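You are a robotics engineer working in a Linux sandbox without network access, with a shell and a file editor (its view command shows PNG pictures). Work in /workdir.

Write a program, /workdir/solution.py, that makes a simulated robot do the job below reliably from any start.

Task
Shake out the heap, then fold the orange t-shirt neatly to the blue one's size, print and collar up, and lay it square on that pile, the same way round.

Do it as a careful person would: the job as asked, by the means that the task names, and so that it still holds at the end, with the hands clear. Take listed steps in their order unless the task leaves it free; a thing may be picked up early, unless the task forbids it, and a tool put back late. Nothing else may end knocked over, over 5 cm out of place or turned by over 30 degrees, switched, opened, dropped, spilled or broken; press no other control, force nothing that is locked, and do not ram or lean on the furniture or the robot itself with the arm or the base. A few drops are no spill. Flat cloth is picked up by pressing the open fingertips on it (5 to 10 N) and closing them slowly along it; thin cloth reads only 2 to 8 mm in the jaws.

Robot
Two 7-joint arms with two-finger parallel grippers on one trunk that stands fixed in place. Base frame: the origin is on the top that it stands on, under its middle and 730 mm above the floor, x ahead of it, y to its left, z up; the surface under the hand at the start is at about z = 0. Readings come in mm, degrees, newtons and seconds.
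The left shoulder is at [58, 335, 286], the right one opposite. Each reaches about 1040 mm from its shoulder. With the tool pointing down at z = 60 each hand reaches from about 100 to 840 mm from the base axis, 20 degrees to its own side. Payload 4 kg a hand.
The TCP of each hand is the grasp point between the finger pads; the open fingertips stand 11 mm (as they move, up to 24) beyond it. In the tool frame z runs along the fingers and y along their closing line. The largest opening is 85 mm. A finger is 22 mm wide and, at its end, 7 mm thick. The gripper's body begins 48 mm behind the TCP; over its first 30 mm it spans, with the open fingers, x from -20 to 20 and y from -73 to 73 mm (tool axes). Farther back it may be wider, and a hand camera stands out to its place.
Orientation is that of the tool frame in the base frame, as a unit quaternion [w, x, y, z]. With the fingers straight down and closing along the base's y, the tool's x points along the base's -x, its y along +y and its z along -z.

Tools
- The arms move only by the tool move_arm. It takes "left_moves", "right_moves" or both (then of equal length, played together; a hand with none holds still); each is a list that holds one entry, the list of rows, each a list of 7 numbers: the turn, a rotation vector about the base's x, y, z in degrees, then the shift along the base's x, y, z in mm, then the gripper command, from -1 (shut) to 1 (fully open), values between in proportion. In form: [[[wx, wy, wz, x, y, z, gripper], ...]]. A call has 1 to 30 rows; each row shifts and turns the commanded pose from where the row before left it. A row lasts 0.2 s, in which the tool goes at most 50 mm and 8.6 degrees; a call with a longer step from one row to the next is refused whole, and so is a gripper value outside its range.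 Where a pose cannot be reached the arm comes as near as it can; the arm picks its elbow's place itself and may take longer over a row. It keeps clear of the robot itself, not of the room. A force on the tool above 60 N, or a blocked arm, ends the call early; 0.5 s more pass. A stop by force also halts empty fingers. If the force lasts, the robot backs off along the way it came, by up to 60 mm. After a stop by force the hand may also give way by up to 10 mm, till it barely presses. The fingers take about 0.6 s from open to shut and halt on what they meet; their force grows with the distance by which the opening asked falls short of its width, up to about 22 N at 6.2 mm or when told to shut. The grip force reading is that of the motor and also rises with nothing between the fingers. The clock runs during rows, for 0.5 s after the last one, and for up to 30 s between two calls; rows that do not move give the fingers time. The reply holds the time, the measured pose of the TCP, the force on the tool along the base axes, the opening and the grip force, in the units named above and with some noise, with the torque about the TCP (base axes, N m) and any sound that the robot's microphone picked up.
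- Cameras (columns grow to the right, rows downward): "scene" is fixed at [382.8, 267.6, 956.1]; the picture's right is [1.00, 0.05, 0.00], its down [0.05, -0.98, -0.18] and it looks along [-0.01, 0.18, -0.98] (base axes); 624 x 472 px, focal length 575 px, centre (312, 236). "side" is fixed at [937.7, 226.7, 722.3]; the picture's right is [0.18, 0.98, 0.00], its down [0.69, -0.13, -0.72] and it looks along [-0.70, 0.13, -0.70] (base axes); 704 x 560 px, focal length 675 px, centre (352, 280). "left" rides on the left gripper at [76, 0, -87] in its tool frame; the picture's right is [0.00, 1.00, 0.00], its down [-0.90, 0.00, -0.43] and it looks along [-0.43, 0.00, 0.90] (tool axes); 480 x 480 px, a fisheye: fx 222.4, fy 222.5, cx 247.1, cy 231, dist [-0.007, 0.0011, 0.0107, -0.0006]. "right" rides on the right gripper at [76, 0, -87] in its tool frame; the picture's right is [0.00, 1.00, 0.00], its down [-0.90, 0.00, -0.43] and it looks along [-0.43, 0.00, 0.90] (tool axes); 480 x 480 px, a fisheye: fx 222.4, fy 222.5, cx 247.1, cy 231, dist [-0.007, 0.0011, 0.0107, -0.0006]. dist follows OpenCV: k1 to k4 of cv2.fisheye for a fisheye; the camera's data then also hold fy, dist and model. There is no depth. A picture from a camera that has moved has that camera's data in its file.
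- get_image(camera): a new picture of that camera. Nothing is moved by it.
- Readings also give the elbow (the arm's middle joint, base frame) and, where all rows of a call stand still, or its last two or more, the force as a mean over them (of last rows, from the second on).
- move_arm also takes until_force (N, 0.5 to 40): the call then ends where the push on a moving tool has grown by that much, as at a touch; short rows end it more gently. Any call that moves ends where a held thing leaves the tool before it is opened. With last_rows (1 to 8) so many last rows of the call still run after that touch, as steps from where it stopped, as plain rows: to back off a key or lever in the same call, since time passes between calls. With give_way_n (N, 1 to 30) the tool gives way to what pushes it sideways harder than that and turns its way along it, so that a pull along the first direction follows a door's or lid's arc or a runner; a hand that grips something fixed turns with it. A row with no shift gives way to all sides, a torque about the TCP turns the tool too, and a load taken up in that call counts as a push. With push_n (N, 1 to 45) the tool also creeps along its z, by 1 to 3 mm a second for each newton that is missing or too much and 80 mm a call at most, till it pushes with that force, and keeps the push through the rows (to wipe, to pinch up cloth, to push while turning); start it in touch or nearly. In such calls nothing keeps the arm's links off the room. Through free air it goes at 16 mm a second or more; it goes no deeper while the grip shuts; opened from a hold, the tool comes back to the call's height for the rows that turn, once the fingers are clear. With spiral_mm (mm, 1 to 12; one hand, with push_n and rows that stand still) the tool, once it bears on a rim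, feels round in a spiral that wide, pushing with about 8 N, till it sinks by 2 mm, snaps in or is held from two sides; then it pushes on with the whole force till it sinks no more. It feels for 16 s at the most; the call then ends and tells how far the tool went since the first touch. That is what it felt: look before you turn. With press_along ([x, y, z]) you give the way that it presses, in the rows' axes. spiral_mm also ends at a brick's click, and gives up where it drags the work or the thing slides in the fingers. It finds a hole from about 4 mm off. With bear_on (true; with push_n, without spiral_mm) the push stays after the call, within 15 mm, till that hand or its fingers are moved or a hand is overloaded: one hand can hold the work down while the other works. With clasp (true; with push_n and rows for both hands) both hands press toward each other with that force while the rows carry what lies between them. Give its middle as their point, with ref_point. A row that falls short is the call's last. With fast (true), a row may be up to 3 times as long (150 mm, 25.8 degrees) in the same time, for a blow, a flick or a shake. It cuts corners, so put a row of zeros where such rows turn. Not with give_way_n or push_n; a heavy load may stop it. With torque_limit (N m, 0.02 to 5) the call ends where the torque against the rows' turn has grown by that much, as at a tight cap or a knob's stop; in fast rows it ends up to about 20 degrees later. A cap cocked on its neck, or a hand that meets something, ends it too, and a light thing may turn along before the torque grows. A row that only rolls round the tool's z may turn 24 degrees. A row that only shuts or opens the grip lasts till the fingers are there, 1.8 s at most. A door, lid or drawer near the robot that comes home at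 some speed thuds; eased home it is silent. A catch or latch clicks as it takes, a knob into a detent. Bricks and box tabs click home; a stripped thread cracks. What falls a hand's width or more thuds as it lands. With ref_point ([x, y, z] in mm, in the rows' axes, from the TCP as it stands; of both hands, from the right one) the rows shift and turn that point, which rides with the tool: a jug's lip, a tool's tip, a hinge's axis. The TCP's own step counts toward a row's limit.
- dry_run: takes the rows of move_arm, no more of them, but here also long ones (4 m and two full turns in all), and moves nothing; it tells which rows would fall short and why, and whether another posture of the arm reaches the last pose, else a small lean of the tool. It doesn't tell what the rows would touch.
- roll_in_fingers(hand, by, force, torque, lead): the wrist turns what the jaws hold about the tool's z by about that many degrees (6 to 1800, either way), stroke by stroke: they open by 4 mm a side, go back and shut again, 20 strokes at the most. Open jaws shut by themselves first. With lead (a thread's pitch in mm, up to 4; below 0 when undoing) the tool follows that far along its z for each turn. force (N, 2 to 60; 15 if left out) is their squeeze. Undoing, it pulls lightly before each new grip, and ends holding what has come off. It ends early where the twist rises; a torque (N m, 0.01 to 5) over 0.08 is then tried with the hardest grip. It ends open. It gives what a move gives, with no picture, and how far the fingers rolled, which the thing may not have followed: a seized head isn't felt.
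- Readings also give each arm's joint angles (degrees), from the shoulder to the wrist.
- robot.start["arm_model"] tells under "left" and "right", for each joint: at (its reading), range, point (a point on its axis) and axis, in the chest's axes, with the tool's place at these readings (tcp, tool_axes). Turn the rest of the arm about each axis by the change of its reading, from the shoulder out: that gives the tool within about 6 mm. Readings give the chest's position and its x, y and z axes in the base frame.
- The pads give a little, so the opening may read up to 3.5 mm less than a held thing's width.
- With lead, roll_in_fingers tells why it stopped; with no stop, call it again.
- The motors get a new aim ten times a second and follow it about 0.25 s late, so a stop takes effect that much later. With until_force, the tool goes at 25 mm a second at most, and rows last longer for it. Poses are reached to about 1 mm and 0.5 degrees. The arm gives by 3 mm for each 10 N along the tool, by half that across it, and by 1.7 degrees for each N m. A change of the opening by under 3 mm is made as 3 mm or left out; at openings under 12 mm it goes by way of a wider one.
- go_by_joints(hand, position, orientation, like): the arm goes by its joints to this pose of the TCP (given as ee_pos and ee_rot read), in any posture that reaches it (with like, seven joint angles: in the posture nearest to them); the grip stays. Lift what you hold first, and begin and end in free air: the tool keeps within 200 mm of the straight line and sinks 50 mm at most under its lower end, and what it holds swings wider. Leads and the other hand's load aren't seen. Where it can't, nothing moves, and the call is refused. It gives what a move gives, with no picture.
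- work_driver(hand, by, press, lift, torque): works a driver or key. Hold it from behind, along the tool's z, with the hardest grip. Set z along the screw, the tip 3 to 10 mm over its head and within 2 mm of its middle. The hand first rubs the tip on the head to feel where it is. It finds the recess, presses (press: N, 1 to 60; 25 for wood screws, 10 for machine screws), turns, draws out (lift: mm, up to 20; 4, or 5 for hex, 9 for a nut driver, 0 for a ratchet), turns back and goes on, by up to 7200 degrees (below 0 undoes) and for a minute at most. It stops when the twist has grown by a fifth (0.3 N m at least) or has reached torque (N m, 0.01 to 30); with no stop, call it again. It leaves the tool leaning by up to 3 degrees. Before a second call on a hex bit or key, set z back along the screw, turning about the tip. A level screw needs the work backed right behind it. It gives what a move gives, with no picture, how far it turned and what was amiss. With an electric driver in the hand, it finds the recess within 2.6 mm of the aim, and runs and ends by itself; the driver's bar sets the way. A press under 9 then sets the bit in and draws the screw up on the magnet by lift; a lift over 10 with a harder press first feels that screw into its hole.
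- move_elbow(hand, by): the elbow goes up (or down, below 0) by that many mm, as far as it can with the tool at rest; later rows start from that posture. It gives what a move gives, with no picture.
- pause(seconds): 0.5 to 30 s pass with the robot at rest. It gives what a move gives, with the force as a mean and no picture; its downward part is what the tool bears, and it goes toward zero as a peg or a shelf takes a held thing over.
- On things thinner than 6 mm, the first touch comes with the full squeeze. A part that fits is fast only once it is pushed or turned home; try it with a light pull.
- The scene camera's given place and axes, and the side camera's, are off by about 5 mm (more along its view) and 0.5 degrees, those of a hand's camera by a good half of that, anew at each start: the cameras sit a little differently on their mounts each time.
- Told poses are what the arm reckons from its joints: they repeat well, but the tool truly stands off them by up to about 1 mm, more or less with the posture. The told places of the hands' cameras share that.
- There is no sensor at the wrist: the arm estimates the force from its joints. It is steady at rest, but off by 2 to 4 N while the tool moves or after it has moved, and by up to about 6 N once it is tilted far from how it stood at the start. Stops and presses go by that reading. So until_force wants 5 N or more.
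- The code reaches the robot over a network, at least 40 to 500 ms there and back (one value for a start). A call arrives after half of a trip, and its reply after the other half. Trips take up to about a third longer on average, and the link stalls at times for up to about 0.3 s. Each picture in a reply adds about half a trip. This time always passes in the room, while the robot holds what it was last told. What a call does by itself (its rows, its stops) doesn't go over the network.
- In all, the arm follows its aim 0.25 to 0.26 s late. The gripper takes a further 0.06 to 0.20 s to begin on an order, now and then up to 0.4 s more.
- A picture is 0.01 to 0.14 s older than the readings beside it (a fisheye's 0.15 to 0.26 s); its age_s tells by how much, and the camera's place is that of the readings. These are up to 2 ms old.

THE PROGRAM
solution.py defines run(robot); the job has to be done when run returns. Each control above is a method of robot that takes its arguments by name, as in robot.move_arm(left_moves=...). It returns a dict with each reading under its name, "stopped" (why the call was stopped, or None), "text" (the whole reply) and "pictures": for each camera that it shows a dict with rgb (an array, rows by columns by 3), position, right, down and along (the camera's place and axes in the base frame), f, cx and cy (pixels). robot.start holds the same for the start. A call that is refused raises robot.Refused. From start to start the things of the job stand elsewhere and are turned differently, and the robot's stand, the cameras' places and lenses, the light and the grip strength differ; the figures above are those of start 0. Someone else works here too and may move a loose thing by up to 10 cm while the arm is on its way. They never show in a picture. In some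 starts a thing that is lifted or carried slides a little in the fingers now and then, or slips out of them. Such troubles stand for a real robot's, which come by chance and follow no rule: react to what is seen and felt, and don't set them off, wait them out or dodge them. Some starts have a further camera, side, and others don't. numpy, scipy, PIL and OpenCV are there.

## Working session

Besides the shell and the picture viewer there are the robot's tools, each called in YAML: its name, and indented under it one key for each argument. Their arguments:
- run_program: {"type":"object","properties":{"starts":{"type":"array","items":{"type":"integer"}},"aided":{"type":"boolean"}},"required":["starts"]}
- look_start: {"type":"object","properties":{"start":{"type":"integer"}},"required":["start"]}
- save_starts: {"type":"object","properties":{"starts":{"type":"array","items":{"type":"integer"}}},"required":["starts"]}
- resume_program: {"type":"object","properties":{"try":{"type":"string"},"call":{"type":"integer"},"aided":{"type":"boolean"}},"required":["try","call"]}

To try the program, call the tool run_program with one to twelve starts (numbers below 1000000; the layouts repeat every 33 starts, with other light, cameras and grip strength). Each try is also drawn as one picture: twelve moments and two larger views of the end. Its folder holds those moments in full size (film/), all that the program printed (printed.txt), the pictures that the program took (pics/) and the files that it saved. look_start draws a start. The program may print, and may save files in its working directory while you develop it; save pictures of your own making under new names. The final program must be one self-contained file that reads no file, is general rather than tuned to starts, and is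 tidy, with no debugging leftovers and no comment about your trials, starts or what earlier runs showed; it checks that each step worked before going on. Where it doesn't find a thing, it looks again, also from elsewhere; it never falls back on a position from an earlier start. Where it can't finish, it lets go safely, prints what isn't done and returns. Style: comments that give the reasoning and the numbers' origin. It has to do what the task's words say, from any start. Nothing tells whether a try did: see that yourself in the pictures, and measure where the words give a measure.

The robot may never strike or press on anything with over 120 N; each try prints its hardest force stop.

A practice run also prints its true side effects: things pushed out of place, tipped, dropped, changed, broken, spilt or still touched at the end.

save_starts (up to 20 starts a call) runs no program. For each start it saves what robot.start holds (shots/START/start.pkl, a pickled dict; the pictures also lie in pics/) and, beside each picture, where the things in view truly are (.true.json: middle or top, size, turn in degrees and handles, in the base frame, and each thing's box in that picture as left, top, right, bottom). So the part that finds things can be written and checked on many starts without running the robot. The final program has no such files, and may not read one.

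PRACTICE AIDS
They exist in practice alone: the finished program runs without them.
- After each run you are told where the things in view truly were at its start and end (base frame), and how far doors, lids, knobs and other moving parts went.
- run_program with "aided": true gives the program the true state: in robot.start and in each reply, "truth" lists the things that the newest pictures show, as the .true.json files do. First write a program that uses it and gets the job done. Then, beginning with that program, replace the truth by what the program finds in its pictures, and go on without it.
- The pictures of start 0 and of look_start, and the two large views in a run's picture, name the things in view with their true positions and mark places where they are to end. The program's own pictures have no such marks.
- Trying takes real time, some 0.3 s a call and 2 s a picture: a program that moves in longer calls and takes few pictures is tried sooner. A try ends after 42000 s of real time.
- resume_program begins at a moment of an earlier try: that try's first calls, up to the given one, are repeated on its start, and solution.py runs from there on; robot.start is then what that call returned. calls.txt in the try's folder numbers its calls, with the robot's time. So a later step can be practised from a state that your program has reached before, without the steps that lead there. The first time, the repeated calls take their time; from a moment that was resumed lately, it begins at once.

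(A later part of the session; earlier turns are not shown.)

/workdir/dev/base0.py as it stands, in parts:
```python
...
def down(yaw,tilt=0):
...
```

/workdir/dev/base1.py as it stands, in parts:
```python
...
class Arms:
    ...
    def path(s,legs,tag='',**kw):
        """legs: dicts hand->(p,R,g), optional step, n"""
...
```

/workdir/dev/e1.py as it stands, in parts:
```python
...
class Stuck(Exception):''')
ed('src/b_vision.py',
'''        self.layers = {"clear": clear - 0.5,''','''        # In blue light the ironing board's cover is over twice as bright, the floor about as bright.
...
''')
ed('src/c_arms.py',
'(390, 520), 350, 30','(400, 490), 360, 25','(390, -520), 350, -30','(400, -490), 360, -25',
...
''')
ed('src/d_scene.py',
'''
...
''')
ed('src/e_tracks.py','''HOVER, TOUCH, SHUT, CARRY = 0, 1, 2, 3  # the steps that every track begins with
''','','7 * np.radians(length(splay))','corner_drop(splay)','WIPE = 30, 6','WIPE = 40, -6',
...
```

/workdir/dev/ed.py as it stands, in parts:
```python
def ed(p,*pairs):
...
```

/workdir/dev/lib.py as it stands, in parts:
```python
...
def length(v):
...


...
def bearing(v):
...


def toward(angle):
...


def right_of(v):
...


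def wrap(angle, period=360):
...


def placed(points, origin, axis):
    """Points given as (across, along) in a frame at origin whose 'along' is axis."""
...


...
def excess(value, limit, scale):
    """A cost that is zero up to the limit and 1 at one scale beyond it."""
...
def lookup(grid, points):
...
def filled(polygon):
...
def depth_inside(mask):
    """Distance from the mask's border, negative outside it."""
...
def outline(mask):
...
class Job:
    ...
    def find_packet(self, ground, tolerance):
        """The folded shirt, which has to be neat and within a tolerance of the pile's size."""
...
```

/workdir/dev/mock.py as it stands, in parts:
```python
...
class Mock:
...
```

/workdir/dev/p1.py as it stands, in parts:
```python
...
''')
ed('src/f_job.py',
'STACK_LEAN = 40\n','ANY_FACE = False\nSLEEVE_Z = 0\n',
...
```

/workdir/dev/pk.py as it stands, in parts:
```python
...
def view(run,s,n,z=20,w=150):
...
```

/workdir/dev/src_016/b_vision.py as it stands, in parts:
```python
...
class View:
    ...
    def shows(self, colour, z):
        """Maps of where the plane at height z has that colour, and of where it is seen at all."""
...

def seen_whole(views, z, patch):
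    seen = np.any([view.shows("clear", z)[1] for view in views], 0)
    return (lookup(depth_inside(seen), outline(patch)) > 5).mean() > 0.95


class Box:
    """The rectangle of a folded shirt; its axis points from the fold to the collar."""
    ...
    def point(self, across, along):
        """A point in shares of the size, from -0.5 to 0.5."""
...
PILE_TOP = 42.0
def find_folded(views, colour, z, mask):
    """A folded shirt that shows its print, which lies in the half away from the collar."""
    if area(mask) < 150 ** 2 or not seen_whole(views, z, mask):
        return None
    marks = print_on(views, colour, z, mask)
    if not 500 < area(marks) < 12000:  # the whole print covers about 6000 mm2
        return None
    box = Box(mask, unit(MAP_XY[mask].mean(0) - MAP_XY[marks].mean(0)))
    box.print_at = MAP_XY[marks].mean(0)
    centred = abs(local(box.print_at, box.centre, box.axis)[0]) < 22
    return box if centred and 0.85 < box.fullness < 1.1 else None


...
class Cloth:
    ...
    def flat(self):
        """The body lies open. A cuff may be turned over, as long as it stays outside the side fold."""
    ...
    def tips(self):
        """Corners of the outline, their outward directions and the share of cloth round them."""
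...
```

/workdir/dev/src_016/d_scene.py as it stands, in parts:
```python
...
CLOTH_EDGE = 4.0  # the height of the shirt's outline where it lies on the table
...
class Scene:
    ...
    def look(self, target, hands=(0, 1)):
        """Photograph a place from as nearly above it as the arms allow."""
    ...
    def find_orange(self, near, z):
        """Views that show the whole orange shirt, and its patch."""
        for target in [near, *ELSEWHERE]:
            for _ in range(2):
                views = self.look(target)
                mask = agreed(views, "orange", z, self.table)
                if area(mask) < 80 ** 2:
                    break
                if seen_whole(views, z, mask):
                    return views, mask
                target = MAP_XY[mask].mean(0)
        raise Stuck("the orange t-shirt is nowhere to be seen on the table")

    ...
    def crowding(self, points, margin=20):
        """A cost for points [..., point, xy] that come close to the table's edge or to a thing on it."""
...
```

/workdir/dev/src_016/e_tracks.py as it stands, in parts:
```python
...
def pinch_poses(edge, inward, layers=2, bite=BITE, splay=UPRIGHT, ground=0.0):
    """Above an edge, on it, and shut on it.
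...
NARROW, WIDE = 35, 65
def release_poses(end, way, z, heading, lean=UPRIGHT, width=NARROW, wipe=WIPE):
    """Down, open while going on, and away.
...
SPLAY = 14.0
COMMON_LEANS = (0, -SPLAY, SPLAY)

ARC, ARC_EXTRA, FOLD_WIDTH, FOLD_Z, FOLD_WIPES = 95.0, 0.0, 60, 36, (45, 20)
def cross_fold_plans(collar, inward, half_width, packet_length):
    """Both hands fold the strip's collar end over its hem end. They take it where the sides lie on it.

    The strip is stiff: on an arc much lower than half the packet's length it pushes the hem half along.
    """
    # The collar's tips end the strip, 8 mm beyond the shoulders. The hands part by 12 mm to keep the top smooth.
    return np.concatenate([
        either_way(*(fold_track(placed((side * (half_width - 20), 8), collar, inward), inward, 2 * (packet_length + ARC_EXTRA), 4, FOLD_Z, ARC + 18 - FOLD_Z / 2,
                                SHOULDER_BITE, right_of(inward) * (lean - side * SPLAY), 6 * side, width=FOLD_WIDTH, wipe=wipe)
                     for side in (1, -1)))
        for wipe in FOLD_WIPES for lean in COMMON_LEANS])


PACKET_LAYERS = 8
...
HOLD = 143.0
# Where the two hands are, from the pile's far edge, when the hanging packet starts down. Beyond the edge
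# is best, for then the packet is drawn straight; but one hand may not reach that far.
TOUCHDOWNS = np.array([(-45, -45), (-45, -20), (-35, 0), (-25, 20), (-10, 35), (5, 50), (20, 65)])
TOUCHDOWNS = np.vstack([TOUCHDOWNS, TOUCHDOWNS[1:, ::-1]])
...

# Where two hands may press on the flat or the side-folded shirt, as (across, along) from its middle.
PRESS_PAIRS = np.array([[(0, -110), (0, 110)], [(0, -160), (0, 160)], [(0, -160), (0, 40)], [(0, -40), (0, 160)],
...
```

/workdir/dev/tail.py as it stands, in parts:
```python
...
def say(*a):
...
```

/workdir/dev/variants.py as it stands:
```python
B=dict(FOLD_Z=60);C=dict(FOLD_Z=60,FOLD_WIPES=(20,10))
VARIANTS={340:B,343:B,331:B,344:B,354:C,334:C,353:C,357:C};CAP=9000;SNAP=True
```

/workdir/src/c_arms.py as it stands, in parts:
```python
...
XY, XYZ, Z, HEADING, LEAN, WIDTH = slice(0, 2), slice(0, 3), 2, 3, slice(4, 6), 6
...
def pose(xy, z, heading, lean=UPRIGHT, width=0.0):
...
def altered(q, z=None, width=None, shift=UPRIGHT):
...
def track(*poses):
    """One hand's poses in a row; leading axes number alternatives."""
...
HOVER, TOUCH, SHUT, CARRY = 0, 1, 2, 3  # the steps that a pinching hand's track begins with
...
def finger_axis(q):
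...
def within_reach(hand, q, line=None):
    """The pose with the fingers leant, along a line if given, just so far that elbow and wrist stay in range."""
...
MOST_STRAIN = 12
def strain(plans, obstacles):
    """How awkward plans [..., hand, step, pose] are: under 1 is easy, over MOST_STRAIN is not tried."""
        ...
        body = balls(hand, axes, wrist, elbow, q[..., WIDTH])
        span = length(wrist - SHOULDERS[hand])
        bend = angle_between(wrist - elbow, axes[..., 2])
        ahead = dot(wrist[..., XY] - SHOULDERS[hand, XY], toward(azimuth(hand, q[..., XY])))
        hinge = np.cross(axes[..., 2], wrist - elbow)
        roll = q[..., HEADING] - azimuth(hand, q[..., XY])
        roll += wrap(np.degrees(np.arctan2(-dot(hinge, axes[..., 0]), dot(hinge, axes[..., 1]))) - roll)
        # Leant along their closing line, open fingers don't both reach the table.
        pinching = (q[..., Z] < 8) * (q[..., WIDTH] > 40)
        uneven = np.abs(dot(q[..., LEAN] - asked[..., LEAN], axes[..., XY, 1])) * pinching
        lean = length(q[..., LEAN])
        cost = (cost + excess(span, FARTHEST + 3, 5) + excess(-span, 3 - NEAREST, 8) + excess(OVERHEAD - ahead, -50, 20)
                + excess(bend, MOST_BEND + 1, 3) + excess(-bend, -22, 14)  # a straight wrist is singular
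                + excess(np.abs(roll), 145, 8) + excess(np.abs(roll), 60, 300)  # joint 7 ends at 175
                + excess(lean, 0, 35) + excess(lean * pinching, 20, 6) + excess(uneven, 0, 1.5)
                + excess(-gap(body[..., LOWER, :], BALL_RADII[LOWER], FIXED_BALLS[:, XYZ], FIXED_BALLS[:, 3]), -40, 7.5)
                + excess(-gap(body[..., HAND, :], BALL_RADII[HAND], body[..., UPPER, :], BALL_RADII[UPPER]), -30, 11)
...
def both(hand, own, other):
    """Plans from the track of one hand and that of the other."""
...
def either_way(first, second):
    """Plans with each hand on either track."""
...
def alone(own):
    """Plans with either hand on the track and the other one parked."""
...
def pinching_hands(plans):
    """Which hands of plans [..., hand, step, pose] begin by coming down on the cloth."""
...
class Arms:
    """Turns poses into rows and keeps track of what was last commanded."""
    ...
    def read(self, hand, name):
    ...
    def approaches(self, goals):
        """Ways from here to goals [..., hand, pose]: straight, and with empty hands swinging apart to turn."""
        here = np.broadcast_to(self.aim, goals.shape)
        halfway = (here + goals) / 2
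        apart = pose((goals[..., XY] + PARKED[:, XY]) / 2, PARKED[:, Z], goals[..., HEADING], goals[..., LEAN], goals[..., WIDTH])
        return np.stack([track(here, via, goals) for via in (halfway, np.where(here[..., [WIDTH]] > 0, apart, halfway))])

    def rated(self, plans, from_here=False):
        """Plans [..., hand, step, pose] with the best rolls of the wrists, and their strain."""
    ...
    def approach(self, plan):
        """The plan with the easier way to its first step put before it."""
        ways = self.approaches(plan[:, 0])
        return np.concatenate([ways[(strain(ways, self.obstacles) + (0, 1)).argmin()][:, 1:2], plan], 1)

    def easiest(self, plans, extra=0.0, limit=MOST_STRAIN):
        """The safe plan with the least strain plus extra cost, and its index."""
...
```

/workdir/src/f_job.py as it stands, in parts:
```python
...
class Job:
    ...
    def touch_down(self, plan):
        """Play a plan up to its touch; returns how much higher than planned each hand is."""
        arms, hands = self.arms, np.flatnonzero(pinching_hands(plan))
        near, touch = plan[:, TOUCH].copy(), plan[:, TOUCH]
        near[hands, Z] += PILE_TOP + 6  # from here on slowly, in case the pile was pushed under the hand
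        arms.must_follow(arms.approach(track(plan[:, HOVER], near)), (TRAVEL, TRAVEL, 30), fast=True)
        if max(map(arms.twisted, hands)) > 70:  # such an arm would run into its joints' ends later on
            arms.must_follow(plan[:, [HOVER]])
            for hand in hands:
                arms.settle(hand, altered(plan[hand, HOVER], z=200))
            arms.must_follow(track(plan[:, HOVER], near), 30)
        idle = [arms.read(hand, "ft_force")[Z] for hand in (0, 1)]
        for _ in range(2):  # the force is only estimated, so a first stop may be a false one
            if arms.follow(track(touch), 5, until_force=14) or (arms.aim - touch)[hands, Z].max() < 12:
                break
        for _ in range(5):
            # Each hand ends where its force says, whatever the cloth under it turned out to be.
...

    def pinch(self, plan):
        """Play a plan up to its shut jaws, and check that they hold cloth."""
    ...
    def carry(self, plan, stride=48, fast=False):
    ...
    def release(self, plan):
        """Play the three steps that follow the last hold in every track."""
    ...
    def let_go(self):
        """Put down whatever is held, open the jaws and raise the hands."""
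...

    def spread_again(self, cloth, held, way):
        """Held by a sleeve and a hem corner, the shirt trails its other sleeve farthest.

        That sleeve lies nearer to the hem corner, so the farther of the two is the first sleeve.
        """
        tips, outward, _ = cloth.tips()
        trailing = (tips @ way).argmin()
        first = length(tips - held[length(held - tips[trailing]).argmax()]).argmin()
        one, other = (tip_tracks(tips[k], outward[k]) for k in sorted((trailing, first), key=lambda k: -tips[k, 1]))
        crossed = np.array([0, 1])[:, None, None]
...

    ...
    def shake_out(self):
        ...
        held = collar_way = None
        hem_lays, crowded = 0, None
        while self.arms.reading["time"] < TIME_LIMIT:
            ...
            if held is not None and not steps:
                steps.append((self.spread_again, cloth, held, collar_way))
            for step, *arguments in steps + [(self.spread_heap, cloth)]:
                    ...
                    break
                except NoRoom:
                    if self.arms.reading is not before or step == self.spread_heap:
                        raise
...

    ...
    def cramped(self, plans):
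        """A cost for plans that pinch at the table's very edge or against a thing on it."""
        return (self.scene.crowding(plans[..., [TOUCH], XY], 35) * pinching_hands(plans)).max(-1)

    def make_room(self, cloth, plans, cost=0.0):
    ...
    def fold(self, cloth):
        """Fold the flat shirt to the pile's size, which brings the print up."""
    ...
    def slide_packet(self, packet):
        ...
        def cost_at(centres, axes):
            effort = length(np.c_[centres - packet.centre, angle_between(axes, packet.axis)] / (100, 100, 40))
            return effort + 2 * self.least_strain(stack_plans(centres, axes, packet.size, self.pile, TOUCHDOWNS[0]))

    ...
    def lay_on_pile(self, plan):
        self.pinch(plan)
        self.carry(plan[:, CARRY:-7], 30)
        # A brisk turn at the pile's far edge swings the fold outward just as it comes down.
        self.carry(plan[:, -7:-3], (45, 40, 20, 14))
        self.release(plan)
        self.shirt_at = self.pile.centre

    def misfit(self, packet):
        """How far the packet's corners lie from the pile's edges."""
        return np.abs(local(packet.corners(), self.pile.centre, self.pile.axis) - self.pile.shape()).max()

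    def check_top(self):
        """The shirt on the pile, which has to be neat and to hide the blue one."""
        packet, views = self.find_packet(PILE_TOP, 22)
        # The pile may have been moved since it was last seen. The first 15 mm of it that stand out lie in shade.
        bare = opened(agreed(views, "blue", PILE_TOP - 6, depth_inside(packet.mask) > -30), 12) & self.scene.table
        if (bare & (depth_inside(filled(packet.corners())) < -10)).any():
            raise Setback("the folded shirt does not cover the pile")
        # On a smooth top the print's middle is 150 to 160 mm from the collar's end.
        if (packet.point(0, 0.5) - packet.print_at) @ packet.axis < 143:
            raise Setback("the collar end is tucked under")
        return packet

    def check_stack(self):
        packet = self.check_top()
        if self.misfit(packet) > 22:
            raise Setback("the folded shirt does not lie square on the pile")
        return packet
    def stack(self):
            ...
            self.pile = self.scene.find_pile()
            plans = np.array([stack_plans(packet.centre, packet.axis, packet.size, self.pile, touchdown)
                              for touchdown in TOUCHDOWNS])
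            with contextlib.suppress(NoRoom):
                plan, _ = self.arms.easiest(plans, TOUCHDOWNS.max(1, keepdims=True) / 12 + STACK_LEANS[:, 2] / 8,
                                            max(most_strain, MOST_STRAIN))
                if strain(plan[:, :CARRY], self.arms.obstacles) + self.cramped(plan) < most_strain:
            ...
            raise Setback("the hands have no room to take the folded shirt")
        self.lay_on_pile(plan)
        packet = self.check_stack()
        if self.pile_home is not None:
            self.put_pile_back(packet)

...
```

View /workdir/dev/m.png

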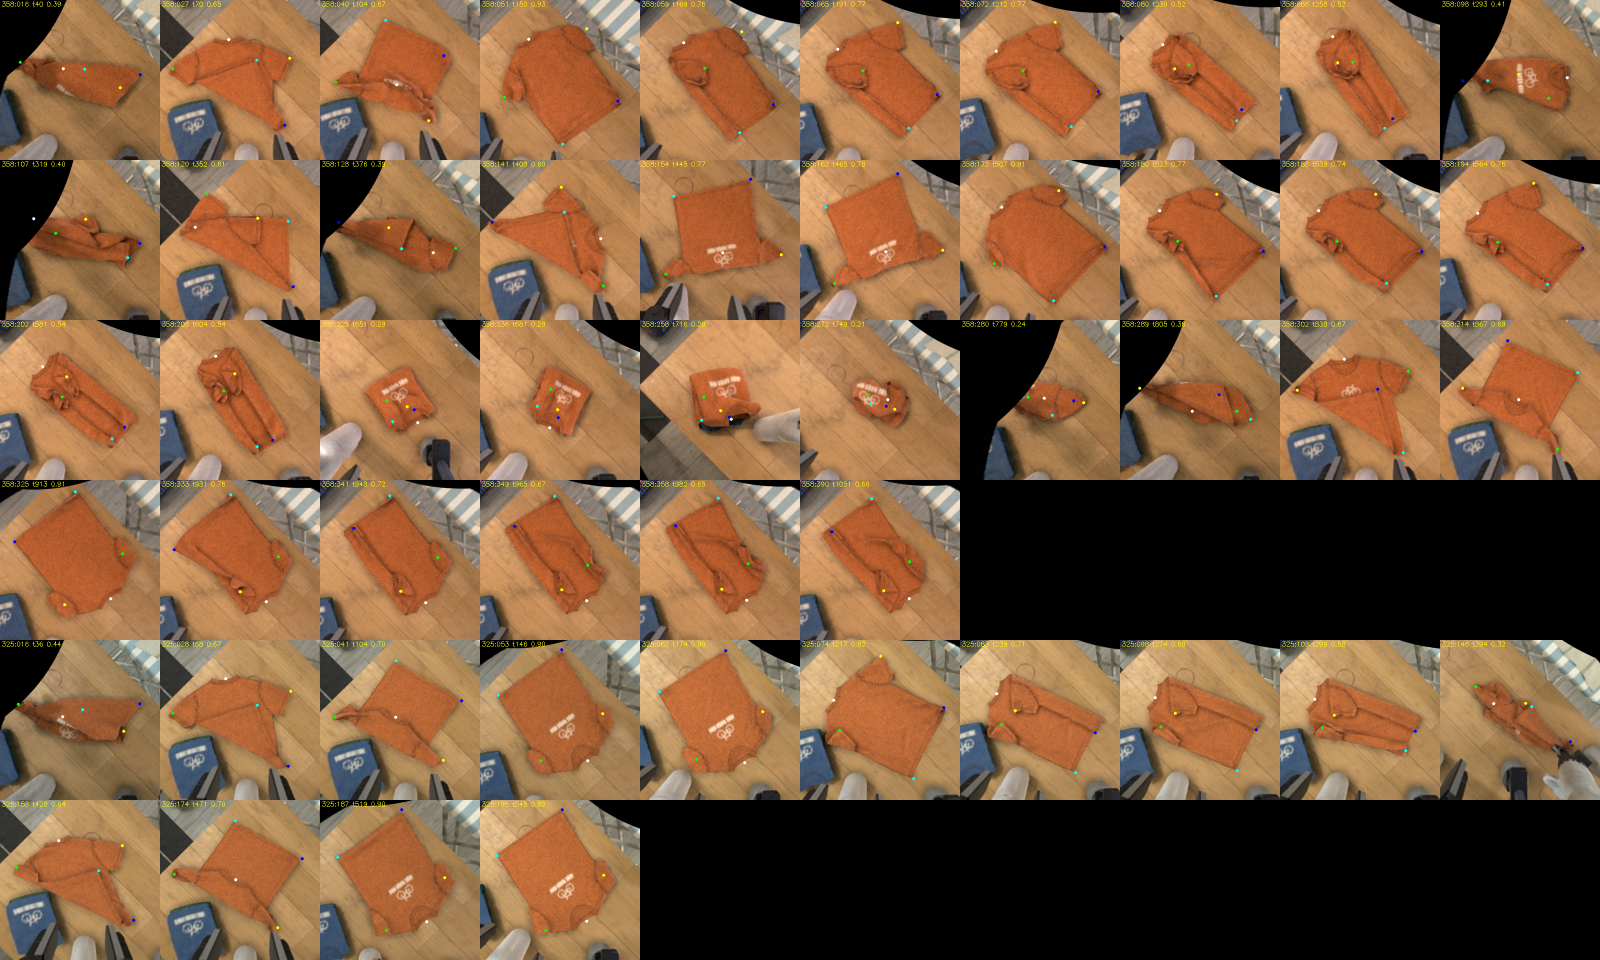

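```bash
cd /workdir/dev; export OMP_NUM_THREADS=1; cat ed.py; cat > e3.py <<'E'
import sys;sys.path.insert(0,'.')
from ed import ed
ed('src/b_vision.py',
'''def seen_whole(views, z, patch):
    seen = np.any([view.shows("clear", z)[1] for view in views], 0)
    return (lookup(depth_inside(seen), outline(patch)) > 5).mean() > 0.95
''','''def share_seen(views, z, patch):
    """How much of the patch's outline is its own, and not the border of what can be seen."""
    seen = np.any([view.shows("clear", z)[1] for view in views], 0)
    return (lookup(depth_inside(seen), outline(patch)) > 5).mean()
''',
'not seen_whole(views, z, mask):','share_seen(views, z, mask) < 0.85:')
ed('src/d_scene.py',
'''            for _ in range(2):
                views = self.look(target)''','''            for least_share in (0.95, 0.85):  # beside an arm's column some of it stays hidden
                views = self.look(target)''',
'if seen_whole(views, z, mask):','if share_seen(views, z, mask) > least_share:')
ed('src/c_arms.py',
'''straight, and with empty hands swinging apart to turn."""''','''straight, with empty hands swinging apart to turn, and level at first."""''',
'''        return np.stack([track(here, via, goals) for via in (halfway, np.where(here[..., [WIDTH]] > 0, apart, halfway))])
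''','''        level = altered(here + 0.8 * (goals - here), z=np.maximum(here[..., Z], goals[..., Z]))
        return np.stack([track(here, via, goals) for via in (halfway, np.where(here[..., [WIDTH]] > 0, apart, halfway), level)])
''',
'''        """The plan with the easier way to its first step put before it."""
        ways = self.approaches(plan[:, 0])
        return np.concatenate([ways[(strain(ways, self.obstacles) + (0, 1)).argmin()][:, 1:2], plan], 1)
''','''        """The plan with the easiest way to its first step put before it."""
        ways = self.approaches(plan[:, 0])
        finely = np.concatenate([track(*np.linspace(ways[..., leg, :], ways[..., leg + 1, :], 5)) for leg in (0, 1)], -2)
        return np.concatenate([ways[(strain(finely, self.obstacles) + (0, 1, 1)).argmin()][:, 1:2], plan], 1)
''',
'pinching = (q[..., Z] < 8) * (q[..., WIDTH] > 40)','pinching = (q[..., Z] < 50) * (q[..., WIDTH] > 40)')
ed('src/e_tracks.py',
('ARC, ARC_EXTRA,','def cross_fold_plans'),'''def cross_fold_plans''',
'''    The strip is stiff: on an arc much lower than half the packet's length it pushes the hem half along.
''','''    The strip is stiff: on an arc much lower than half the packet's length it pushes the hem half along.
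    Let go 60 mm up, the pinched collar springs straight before it touches anything.
''',
'2 * (packet_length + ARC_EXTRA), 4, FOLD_Z, ARC + 18 - FOLD_Z / 2,','2 * packet_length, 4, 60, 83,',
'width=FOLD_WIDTH, wipe=wipe','width=60, wipe=wipe','for wipe in FOLD_WIPES','for wipe in (45, 20)',
('# Where the two hands are, from the pile','# Where two hands may press'),'''# So deep a pinch leaves the collar standing in an arch on whatever it is let go over. The packet is
# therefore laid too far, with its collar beyond the pile's end, and then drawn home by its fold.
# From the pile's fold edge: where the hanging packet starts down, and where its fold comes to lie.
# The first pair is best; the next ones suit a far pile, the last ones one beside an arm's column.
LANDINGS = np.array([(-45, 55), (-10, 55), (25, 55), (60, 60), (80, 75), (-45, 35), (-45, 20)])
LANDING_COSTS = np.array([0, 0.5, 1.5, 3, 5, 3, 6])
# The hands' lean aside at the packet and at the pile, and forward where the pile lies close to an arm's column.
STACK_LEANS = np.array(list(itertools.product(COMMON_LEANS, COMMON_LEANS, (0, 30))))
LAY_BACK = 25.0  # the hands lean back by this much as the packet comes down, to reach beyond the pile
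LAY_HEIGHT = PILE_TOP + 60
STRETCH = 6.0  # each hand draws the packet this much outward, so that it doesn't sag between them


def stack_plans(centres, axes, size, pile, landing, ground=0.0):
    """Both hands lift the packet by its open end and lay it on the pile, fold first.

    Shoulders and hem are held together, so no fold can open.
    """
    half_span, bite = min(size[0], pile.size[0]) / 2 - 23, np.clip(size[1] - 10 - HOLD, 50, 75)
    lines, across = right_of(axes), right_of(pile.axis)  # toward the left hand
    before = wrap(bearing(lines) - 90) + 90
    turn = wrap(bearing(across) - 90) + 90 - before  # the way round in which the arms don't cross
    folds, edge = centres - axes * size[1] / 2, pile.point(0, -0.5)
    start, last = landing[0], landing[1] + HOLD - 5  # the sloping packet spans a little less than its length
    hang = PILE_TOP + HOLD + 12  # the round fold stretches as it hangs
    slope = (start, hang + 20), (max(start + 30, 25), hang - 26), (last - 25, LAY_HEIGHT + 12)

    def hand_track(hand, first_lean, last_lean, forward):
        side = (1, -1)[hand]
        grip = pinch_poses(folds + axes * (HOLD + bite) + side * half_span * lines, -axes, PACKET_LAYERS, bite,
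                           lines * (first_lean - side * SPLAY), ground)
        carried = []
        for share in np.linspace(0, 1, 4):
            line, heading = toward(before + share * turn), grip[SHUT][..., HEADING] + share * turn
            middle = (1 - share) * (folds + 50 * axes) + share * (edge + (start + 70) * pile.axis)
            lean = line * ((1 - share) * first_lean + share * last_lean - side * SPLAY) + share * (forward - LAY_BACK) * pile.axis
            carried.append(pose(middle + side * (half_span + share * STRETCH) * line, hang + 30, heading, lean))
        lane = edge + side * (half_span + STRETCH) * across
        carried += [pose(lane + along * pile.axis, z, heading, lean) for along, z in slope]
        end = within_reach(hand, pose(lane + last * pile.axis, LAY_HEIGHT, heading, lean + LAY_BACK * pile.axis))
        # In a leant hand one of the opening fingers sinks. Next to a column there is little room to go on.
        high = LAY_HEIGHT + np.abs(WIDE / 2 * finger_axis(end)[..., XY] @ pile.axis)
        onward = (15 if forward else WIDE / 2 - 5) * pile.axis
        return track(*grip, *carried, end, altered(end, high, WIDE, onward), altered(end, high + 10, WIDE, onward),
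                     altered(end, high + 50, WIDE, onward - 0.7 * forward * pile.axis))

    return np.array([both(0, hand_track(0, *leans), hand_track(1, *leans)) for leans in STACK_LEANS])


TOW_BITE, TOW_Z, TOW_WIPE, TOW_WIDTH, TOW_BOTH = 40.0, 25.0, 40.0, 60, False
def tow_track(laid, home, axis, across=0.0, splay=0.0):
    """Take the fold of the packet that is laid on the pile, and draw it home."""
    grip = pinch_poses(placed((across, 0), laid.point(0, -0.5), laid.axis), laid.axis, PACKET_LAYERS, TOW_BITE,
                       splay * right_of(axis), PILE_TOP)
    heading = grip[SHUT][HEADING] + wrap(bearing(axis) - bearing(laid.axis))
    return track(*grip, pose(grip[SHUT][XY] - 8 * axis, PILE_TOP + TOW_Z, heading, splay * right_of(axis)),
                 *release_poses(placed((across, TOW_BITE - 2), home, axis), -axis, PILE_TOP + TOW_Z, heading, splay * right_of(axis), TOW_WIDTH, TOW_WIPE))


# Where two hands may press''')
ed('src/f_job.py',
'''    def spread_again(self, cloth, held, way):''','''    def spread_again(self, cloth, held, way, repeats):''',
'''        That sleeve lies nearer to the hem corner, so the farther of the two is the first sleeve.
''','''        That sleeve lies nearer to the hem corner, so the farther of the two is the first sleeve.
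        If that leads nowhere, it was the collar, and the other two corners are the hem's.
''',
'''        first = length(tips - held[length(held - tips[trailing]).argmax()]).argmin()
''','''        nearer, farther = held[length(held - tips[trailing]).argsort()]
        first = length(tips - (nearer if repeats % 4 == 3 else farther)).argmin()
''',
'hem_lays, crowded = 0, None','hem_lays, spreads, crowded = 0, 0, None',
'steps.append((self.spread_again, cloth, held, collar_way))','steps.append((self.spread_again, cloth, held, collar_way, spreads))',
'''                    break
                except NoRoom:''','''                    spreads = spreads + 1 if step == self.spread_again else 0
                    break
                except NoRoom:''',
'''        """A cost for plans that pinch at the table's very edge or against a thing on it."""
        return (self.scene.crowding(plans[..., [TOUCH], XY], 35) * pinching_hands(plans)).max(-1)
''','''        """A cost for plans that pinch at the table's very edge, or pinch or lay cloth against a thing on it."""
        laying = excess(35 - lookup(self.scene.things, plans[..., -2, XY]), 0, 8) * (plans[..., -2, Z] < 80)
        return (np.maximum(self.scene.crowding(plans[..., [TOUCH], XY], 35), laying) * pinching_hands(plans)).max(-1)
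''',
'packet.size, self.pile, TOUCHDOWNS[0]))','packet.size, self.pile, LANDINGS[2]))',
'''        self.carry(plan[:, CARRY:-7], 30)
        # A brisk turn at the pile's far edge swings the fold outward just as it comes down.
        self.carry(plan[:, -7:-3], (45, 40, 20, 14))
        self.release(plan)
        self.shirt_at = self.pile.centre
''','''        self.carry(plan[:, CARRY:-7], 30)
        self.carry(plan[:, -7:-3], (30, 30, 20, 14))
        self.release(plan)
        self.shirt_at = self.pile.centre

    def draw_home(self, packet_length):
        """Draw the packet by its fold into the pile's middle; its collar end trails out flat."""
        pile = self.pile
        home = pile.centre - pile.axis * packet_length / 2
        for _ in range(3):
            laid = Box(self.scene.find_orange(self.shirt_at, PILE_TOP + 3 * CLOTH_EDGE)[1], pile.axis)
            if not 10 < (laid.point(0, -0.5) - home) @ pile.axis < 130:
                return
            plans = alone(tow_track(laid, home, pile.axis))
            cost = np.zeros(2)
            if TOW_BOTH:
                plans = np.concatenate([plans, *(either_way(*(tow_track(laid, home, pile.axis, side * 65, lean - side * SPLAY) for side in (1, -1))) for lean in COMMON_LEANS)])
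                cost = 12.0 * (np.arange(8) < 2)
            plan, _ = self.arms.easiest(plans, cost)
            try:
                self.pinch(plan)
                self.carry(plan[:, CARRY:-3], 12)
                self.release(plan)
            except Setback:
                self.let_go()
''',
'''            plans = np.array([stack_plans(packet.centre, packet.axis, packet.size, self.pile, touchdown)
                              for touchdown in TOUCHDOWNS])
''','''            plans = np.array([stack_plans(packet.centre, packet.axis, packet.size, self.pile, landing) for landing in LANDINGS])
''',
'''TOUCHDOWNS.max(1, keepdims=True) / 12 + STACK_LEANS[:, 2] / 8,
                                            max(most_strain, MOST_STRAIN))''','''LANDING_COSTS[:, None] + STACK_LEANS[:, 2] / 8, max(most_strain, MOST_STRAIN))''',
'''        self.lay_on_pile(plan)
''','''        self.lay_on_pile(plan)
        self.draw_home(packet.size[1])
''')
E
python e3.py; cd ..; grep -n "def cross_fold_plans" -B4 -A14 src/e_tracks.py; cat dev/mk.sh
```

```text
def ed(p,*pairs):
    p='/workdir/'+p;s=open(p).read()
    for a,b in zip(pairs[::2],pairs[1::2]):
        if isinstance(a,tuple):
            i=s.index(a[0]);j=s.index(a[1],i) if a[1] else len(s);s=s[:i]+b+s[j:]
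        else:
            assert a in s,a;s=s.replace(a,b)
    open(p,'w').write(s)
122-SPLAY = 14.0
123-COMMON_LEANS = (0, -SPLAY, SPLAY)
124-
125-
126:def cross_fold_plansdef cross_fold_plans(collar, inward, half_width, packet_length):
127-    """Both hands fold the strip's collar end over its hem end. They take it where the sides lie on it.
128-
129-    The strip is stiff: on an arc much lower than half the packet's length it pushes the hem half along.
130-    Let go 60 mm up, the pinched collar springs straight before it touches anything.
131-    """
132-    # The collar's tips end the strip, 8 mm beyond the shoulders. The hands part by 12 mm to keep the top smooth.
133-    return np.concatenate([
134-        either_way(*(fold_track(placed((side * (half_width - 20), 8), collar, inward), inward, 2 * packet_length, 4, 60, 83,
135-                                SHOULDER_BITE, right_of(inward) * (lean - side * SPLAY), 6 * side, width=60, wipe=wipe)
136-                     for side in (1, -1)))
137-        for wipe in (45, 20) for lean in COMMON_LEANS])
138-
139-
140-PACKET_LAYERS = 8
cd /workdir/dev; OMP_NUM_THREADS=1 python3 mock.py "$1" > /tmp/mock.out 2>&1; sed 's/, -[0-9]*,/,/' /tmp/mock.out | sort -n | uniq -c | cut -c7-190
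```

```bash
cd /workdir; sed -i 's/^def cross_fold_plansdef cross_fold_plans/def cross_fold_plans/; s/^# Where two hands may press# Where two hands may press/# Where two hands may press/' src/e_tracks.py
cat > dev/exp.py <<'E'


# ======================= experiments (development only) =======================
NEXT=[];OVER=None
_sp=stack_plans
def stack_plans(c,a,size,pile,landing,ground=0.):
    return _sp(c,a,size,pile,landing if OVER is None else (min(landing[0],OVER),min(landing[1],OVER)),ground)
_cs=Job.check_stack
def check_stack(self):
    while True:
        try: r=_cs(self);say('CHECK passed')
        except Setback:
            if not NEXT: raise
        if not NEXT: return r
        v=NEXT.pop(0);globals().update(v);say('NEXT',v)
        p,_=self.find_packet(PILE_TOP,35)
        plans=np.array([stack_plans(p.centre,p.axis,p.size,self.pile,l,PILE_TOP) for l in LANDINGS])
        try: plan,_=self.arms.easiest(plans,LANDING_COSTS[:,None]+STACK_LEANS[:,2]/8)
        except NoRoom: NEXT.clear();continue
        self.lay_on_pile(plan);self.draw_home(p.size[1])
Job.check_stack=check_stack
E
echo 'VARIANTS={};CAP=400;SNAP=False' > dev/variants.py; sh build.sh; python -c "import ast;ast.parse(open('solution.py').read())"; time sh dev/mk.sh "[10,27,3,19,28,1]"
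```

```text
1 1 (45, 365, 858) t197 cpu57 lay_b:3/26 fold_:1/10 stack-:NO367 slide:1/46 stack[3,6]:5/8 OK [0. 0.]
1 3 (45, 515, 864) t194 cpu55 lay_b:1/9 fold[7]:8/8 stack-:NO77 slide:0/15 stack[0,4]:3/3 OK [0. 0.]
1 10 (-45, 415, 719) t248 cpu105 push_:0/0 lay_b:7/39 fold_:3/8 make_:1/44 make_:0/6 stack-:NO15 slide:0/9 stack[0,0]:3/3 push_:0/0 OK [ 7. -6.]
1 19 (-45, 315, 913) t195 cpu60 stack-:NO53 slide:0/11 stack[0,0]:4/4 OK [0. 0.]
1 27 (45, 465, 854) t207 cpu76 lay_b:6/17 fold_:2/7 make_:0/4 stack-:NO82 slide:0/14 stack[3,0]:4/7 OK [0. 0.]
1 28 (45, 365, 753) t207 cpu71 lay_b:5/47 make_:0/1 fold[9]:7/7 stack-:NO391 slide:0/69 stack[5,5]:12/18 OK [0. 0.]
real	3m43.699s
user	6m54.349s
sys	0m5.386s
```

```bash
cd /workdir/dev; export OMP_NUM_THREADS=1; grep -h "plan draw_\|^RESULT\|SETBACK" /tmp/mock/000_start{10,27,3,19,28,1}/log.txt | grep -v "no room for the next" | cut -c1-100; grep -A3 "plan stack \[" /tmp/mock/000_start28/log.txt | cut -c1-200 | head -4
cat > tw.py <<'E'
import numpy as np,json,pickle,lib as L,mock,sys
from multiprocessing import Pool
def one(n):
    m=mock.Mock(n,False);a=L.Arms(m);a.aim=L.PARKED.copy()
    pile=L.Box(L.filled(L.placed(np.array([(-1,-1),(1,-1),(1,1),(-1,1)])*(94,114),*m.B)),m.B[1])
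    board=-L.depth_inside(L.filled(m.board));a.obstacles=[(board-6,141),(board+95,291),(-L.depth_inside(pile.mask)-8,36)]
    out=[]
    size=np.array([189,229.])
    P=np.array([L.stack_plans(np.array([350.,0]),np.array([-1.,0]),size,pile,l) for l in L.LANDINGS])[...,6:,:]
    P2=np.array([L.stack_plans(np.array([350.,0]),np.array([1.,0]),size,pile,l) for l in L.LANDINGS])
    full=np.array([L.stack_plans(np.array([380.,0]),np.array([-1.,0]),size,pile,l) for l in L.LANDINGS])
    c=a.rated(full)[1];k=np.unravel_index((c+L.LANDING_COSTS[:,None]+L.STACK_LEANS[:,2]/8).argmin(),c.shape)
    over=L.LANDINGS[k[0]][1]
    laid=L.Box(L.filled(L.placed(np.array([(-1,-1),(1,-1),(1,1),(-1,1)])*(94,114)+(0,over),*m.B)),m.B[1]);home=pile.point(0,-.5)
    one=a.rated(L.alone(L.tow_track(laid,home,pile.axis)))[1].min()
    two=a.rated(np.concatenate([L.either_way(*(L.tow_track(laid,home,pile.axis,s*65,lean-s*L.SPLAY) for s in(1,-1))) for lean in L.COMMON_LEANS]))[1].min()
    return f'{n} pile {m.B[0]} {L.bearing(m.B[1]):.0f} landing {k[0]} fwd {L.STACK_LEANS[k[1],2]} strains {np.rint(c.min(1)).astype(int)} tow {one:.0f} two {two:.0f}'
print(*Pool(2).map(one,range(33)),sep='\n')
E
time python tw.py
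```

```text
plan draw_home [1] 2/2
RESULT misfit 9 off [0,1] turn 0 [187,223] out 0 full 0.99 print 158
plan draw_home [0] 2/2
RESULT misfit 8 off [0,1] turn 0 [187,224] out 1 full 0.99 print 159
plan draw_home [0] 2/2
RESULT misfit 9 off [0,1] turn -1 [187,223] out 2 full 1.00 print 158
plan draw_home [1] 2/2
RESULT misfit 7 off [0,1] turn -0 [188,224] out 0 full 0.99 print 159
plan draw_home [0] 3/3
RESULT misfit 8 off [0,2] turn 0 [187,223] out 1 full 0.99 print 158
plan draw_home [0] 2/2
RESULT misfit 8 off [1,2] turn -0 [187,224] out 0 full 0.99 print 159
plan stack [5,5] 12/18
   why Rfixed 7@12.0 arms 24@-0.3
80 pinch.touch_down [14] t 164.1 real 67 | [324,58] z67.1 F[0,0,0] w75.0 | [469,94] z67.1 F[0,0,0] w75.0 
    #q [0,0,0,0,0,0,-59] [0,0,0,0,0,0,-31]
0 pile [277. 468.] -137 landing 0 fwd 0.0 strains [3 3 3 3 3 3 3] tow 2 two 49
1 pile [283. 642.] -134 landing 3 fwd 0.0 strains [124  31   9   8   8 124 124] tow 2 two 778
2 pile [297. 524.] -116 landing 1 fwd 0.0 strains [5 3 3 3 3 5 5] tow 2 two 300
3 pile [356. 478.] -161 landing 0 fwd 0.0 strains [3 3 3 3 3 3 3] tow 2 two 31
4 pile [258. 571.] -128 landing 0 fwd 0.0 strains [8 8 8 8 8 8 8] tow 2 two 398
5 pile [508. 177.] 166 landing 0 fwd 30.0 strains [3 3 3 3 3 3 3] tow 1 two 3
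6 pile [ 628. -257.] 128 landing 0 fwd 30.0 strains [3 3 3 2 2 3 3] tow 2 two 24
7 pile [326. 196.] 166 landing 0 fwd 30.0 strains [19 19 19 19 19 19 19] tow 2 two 3
8 pile [ 637. -265.] 132 landing 1 fwd 30.0 strains [3 3 3 3 2 3 3] tow 2 two 19
9 pile [624. 192.] -175 landing 0 fwd 0.0 strains [2 2 2 2 2 2 2] tow 2 two 25
10 pile [ 451. -195.] 138 landing 0 fwd 30.0 strains [2 2 2 2 2 2 2] tow 2 two 9
11 pile [408. 550.] -126 landing 2 fwd 0.0 strains [65  9  4  3  3 65 65] tow 2 two 502
12 pile [215. 560.] -139 landing 0 fwd 0.0 strains [8 8 8 8 8 8 8] tow 2 two 258
13 pile [229. 604.] -122 landing 1 fwd 0.0 strains [40  9  8  8  8 40 40] tow 2 two 551
14 pile [498. 231.] 171 landing 0 fwd 30.0 strains [3 3 3 3 3 3 3] tow 1 two 3
15 pile [ 579. -203.] 140 landing 0 fwd 30.0 strains [3 2 2 2 2 2 2] tow 2 two 44
16 pile [582. 212.] 166 landing 0 fwd 30.0 strains [3 3 3 3 3 3 3] tow 1 two 3
17 pile [316. 461.] -128 landing 0 fwd 0.0 strains [3 3 2 2 2 3 3] tow 2 two 141
18 pile [434. 218.] -176 landing 0 fwd 30.0 strains [3 3 3 3 3 3 3] tow 1 two 3
19 pile [ 673. -215.] 132 landing 0 fwd 30.0 strains [3 3 3 2 2 3 3] tow 2 two 24
20 pile [379. 193.] 173 landing 0 fwd 30.0 strains [8 8 8 8 8 8 8] tow 2 two 3
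21 pile [569. 221.] -176 landing 0 fwd 0.0 strains [3 3 3 3 3 3 3] tow 2 two 4
22 pile [285. 554.] -142 landing 1 fwd 0.0 strains [3 3 3 3 3 3 3] tow 2 two 261
23 pile [325. 499.] -120 landing 1 fwd 0.0 strains [4 3 3 3 2 4 4] tow 2 two 189
24 pile [ 476. -270.] 169 landing 0 fwd 0.0 strains [3 3 3 3 3 2 2] tow 2 two 2
25 pile [287. 497.] -135 landing 0 fwd 0.0 strains [3 3 3 3 3 3 3] tow 2 two 151
26 pile [279. 525.] -152 landing 0 fwd 0.0 strains [3 3 3 3 3 3 3] tow 2 two 9
27 pile [377. 584.] -118 landing 3 fwd 0.0 strains [186  52   8   4   3 186 186] tow 2 two 572
28 pile [164. 519.] -164 landing 6 fwd 30.0 strains [36 36 36 42 60 17  9] tow 2 two 8
29 pile [290. 406.] -116 landing 0 fwd 30.0 strains [3 3 2 2 3 3 3] tow 2 two 127
30 pile [208. 465.] -130 landing 0 fwd 0.0 strains [3 3 3 3 3 3 3] tow 2 two 38
31 pile [270. 473.] -130 landing 0 fwd 0.0 strains [3 3 2 2 3 3 3] tow 2 two 131
32 pile [429. 191.] -154 landing 0 fwd 0.0 strains [68 68 68 68 68 68 68] tow 1 two 3
real	0m24.339s
user	0m42.523s
sys	0m1.037s
```

```bash
cd /workdir/dev; cat > e3.py <<'E'
import sys;sys.path.insert(0,'.')
from ed import ed
ed('src/e_tracks.py',('TOW_BITE, TOW_Z','# Where two hands may press'),'''TOW_BITE, TOW_Z, TOW_WIPE, TOW_WIDTH = 40.0, 25.0, 40.0, 60
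def tow_track(laid, home, axis):
    """Take the middle of the fold of the packet that is laid on the pile, and draw it home."""
    grip = pinch_poses(laid.point(0, -0.5), laid.axis, PACKET_LAYERS, TOW_BITE, ground=PILE_TOP)
    heading, z = grip[SHUT][HEADING] + wrap(bearing(axis) - bearing(laid.axis)), PILE_TOP + TOW_Z
    return track(*grip, pose(grip[SHUT][XY] - 8 * axis, z, heading),
                 *release_poses(home + (TOW_BITE - 2) * axis, -axis, z, heading, width=TOW_WIDTH, wipe=TOW_WIPE))


''')
ed('src/f_job.py',('            plans = alone(tow_track','            try:\n                self.pinch(plan)\n                self.carry(plan[:, CARRY:-3], 12)'),'''            plan, _ = self.arms.easiest(alone(tow_track(laid, home, pile.axis)))
''')
E
python e3.py; cd ..; cat > dev/variants.py <<'E'
A=dict(TOW_BITE=40.,TOW_Z=25.,TOW_WIPE=40.,TOW_WIDTH=60,OVER=None);B=dict(TOW_BITE=34.,TOW_Z=34.,TOW_WIPE=25.,TOW_WIDTH=55,OVER=None);C=dict(TOW_BITE=50.,TOW_Z=22.,TOW_WIPE=45.,TOW_WIDTH=60,OVER=None)
def V(a,*n): return dict(a,NEXT=list(n))
VARIANTS={366:V(A,dict(B,OVER=35)),369:V(B,dict(A,OVER=20)),372:V(C,dict(A,OVER=35)),374:V(A,B),379:V(B,dict(C,OVER=35)),380:V(C,dict(B,OVER=20)),381:V(A,dict(C,OVER=20)),383:V(B,A),384:V(A,dict(A,OVER=35)),388:V(B,C),373:V(A),390:V(A)};CAP=5700;SNAP=True
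E
sh build.sh; cp -r src dev/src_019; sed -n '/def draw_home/,/def misfit/p' src/f_job.py; cp dev/variants.py /tmp/v.py; echo 'VARIANTS={9:dict(NEXT=[dict(OVER=35)])};CAP=400;SNAP=True' > dev/variants.py; sh build.sh; sh dev/mk.sh "[9,20]"; grep "^plan [dsc]\|RESULT\|NEXT\|CHECK\|END" /tmp/mock/000_start9/log.txt | cut -c1-100| tail -12; cp /tmp/v.py dev/variants.py; sh build.sh; tail -3 solution.py | cut -c1-100
```

```text
    def draw_home(self, packet_length):
        """Draw the packet by its fold into the pile's middle; its collar end trails out flat."""
        pile = self.pile
        home = pile.centre - pile.axis * packet_length / 2
        for _ in range(3):
            laid = Box(self.scene.find_orange(self.shirt_at, PILE_TOP + 3 * CLOTH_EDGE)[1], pile.axis)
            if not 10 < (laid.point(0, -0.5) - home) @ pile.axis < 130:
                return
            plan, _ = self.arms.easiest(alone(tow_track(laid, home, pile.axis)))
            try:
                self.pinch(plan)
                self.carry(plan[:, CARRY:-3], 12)
                self.release(plan)
            except Setback:
                self.let_go()

    def misfit(self, packet):
1 9 (0, 415, 806) t234 cpu66 stack-:NO88 slide:0/14 stack[0,0]:2/2 check:5/5 OK [0. 0.]
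1 20 (0, 415, 612) t193 cpu58 lay_b:2/14 stack-:NO45 slide:0/7 stack[0,13]:5/9 OK [0. 0.]
plan stack - NO88
plan slide_packet [0,0] 0/14
plan stack [0,0] 2/2
plan draw_home [0] 2/2
RESULT misfit 7 off [0,1] turn 0 [187,224] out 1 full 0.99 print 158
CHECK passed
NEXT {'OVER': 35}
plan check_stack [0,0] 5/5
plan draw_home [0] 1/1
RESULT misfit 7 off [0,-1] turn 0 [187,224] out 1 full 0.99 print 158
CHECK passed
END t 233.3 None None
A=dict(TOW_BITE=40.,TOW_Z=25.,TOW_WIPE=40.,TOW_WIDTH=60,OVER=None);B=dict(TOW_BITE=34.,TOW_Z=34.,TOW
def V(a,*n): return dict(a,NEXT=list(n))
VARIANTS={366:V(A,dict(B,OVER=35)),369:V(B,dict(A,OVER=20)),372:V(C,dict(A,OVER=35)),374:V(A,B),379:
```

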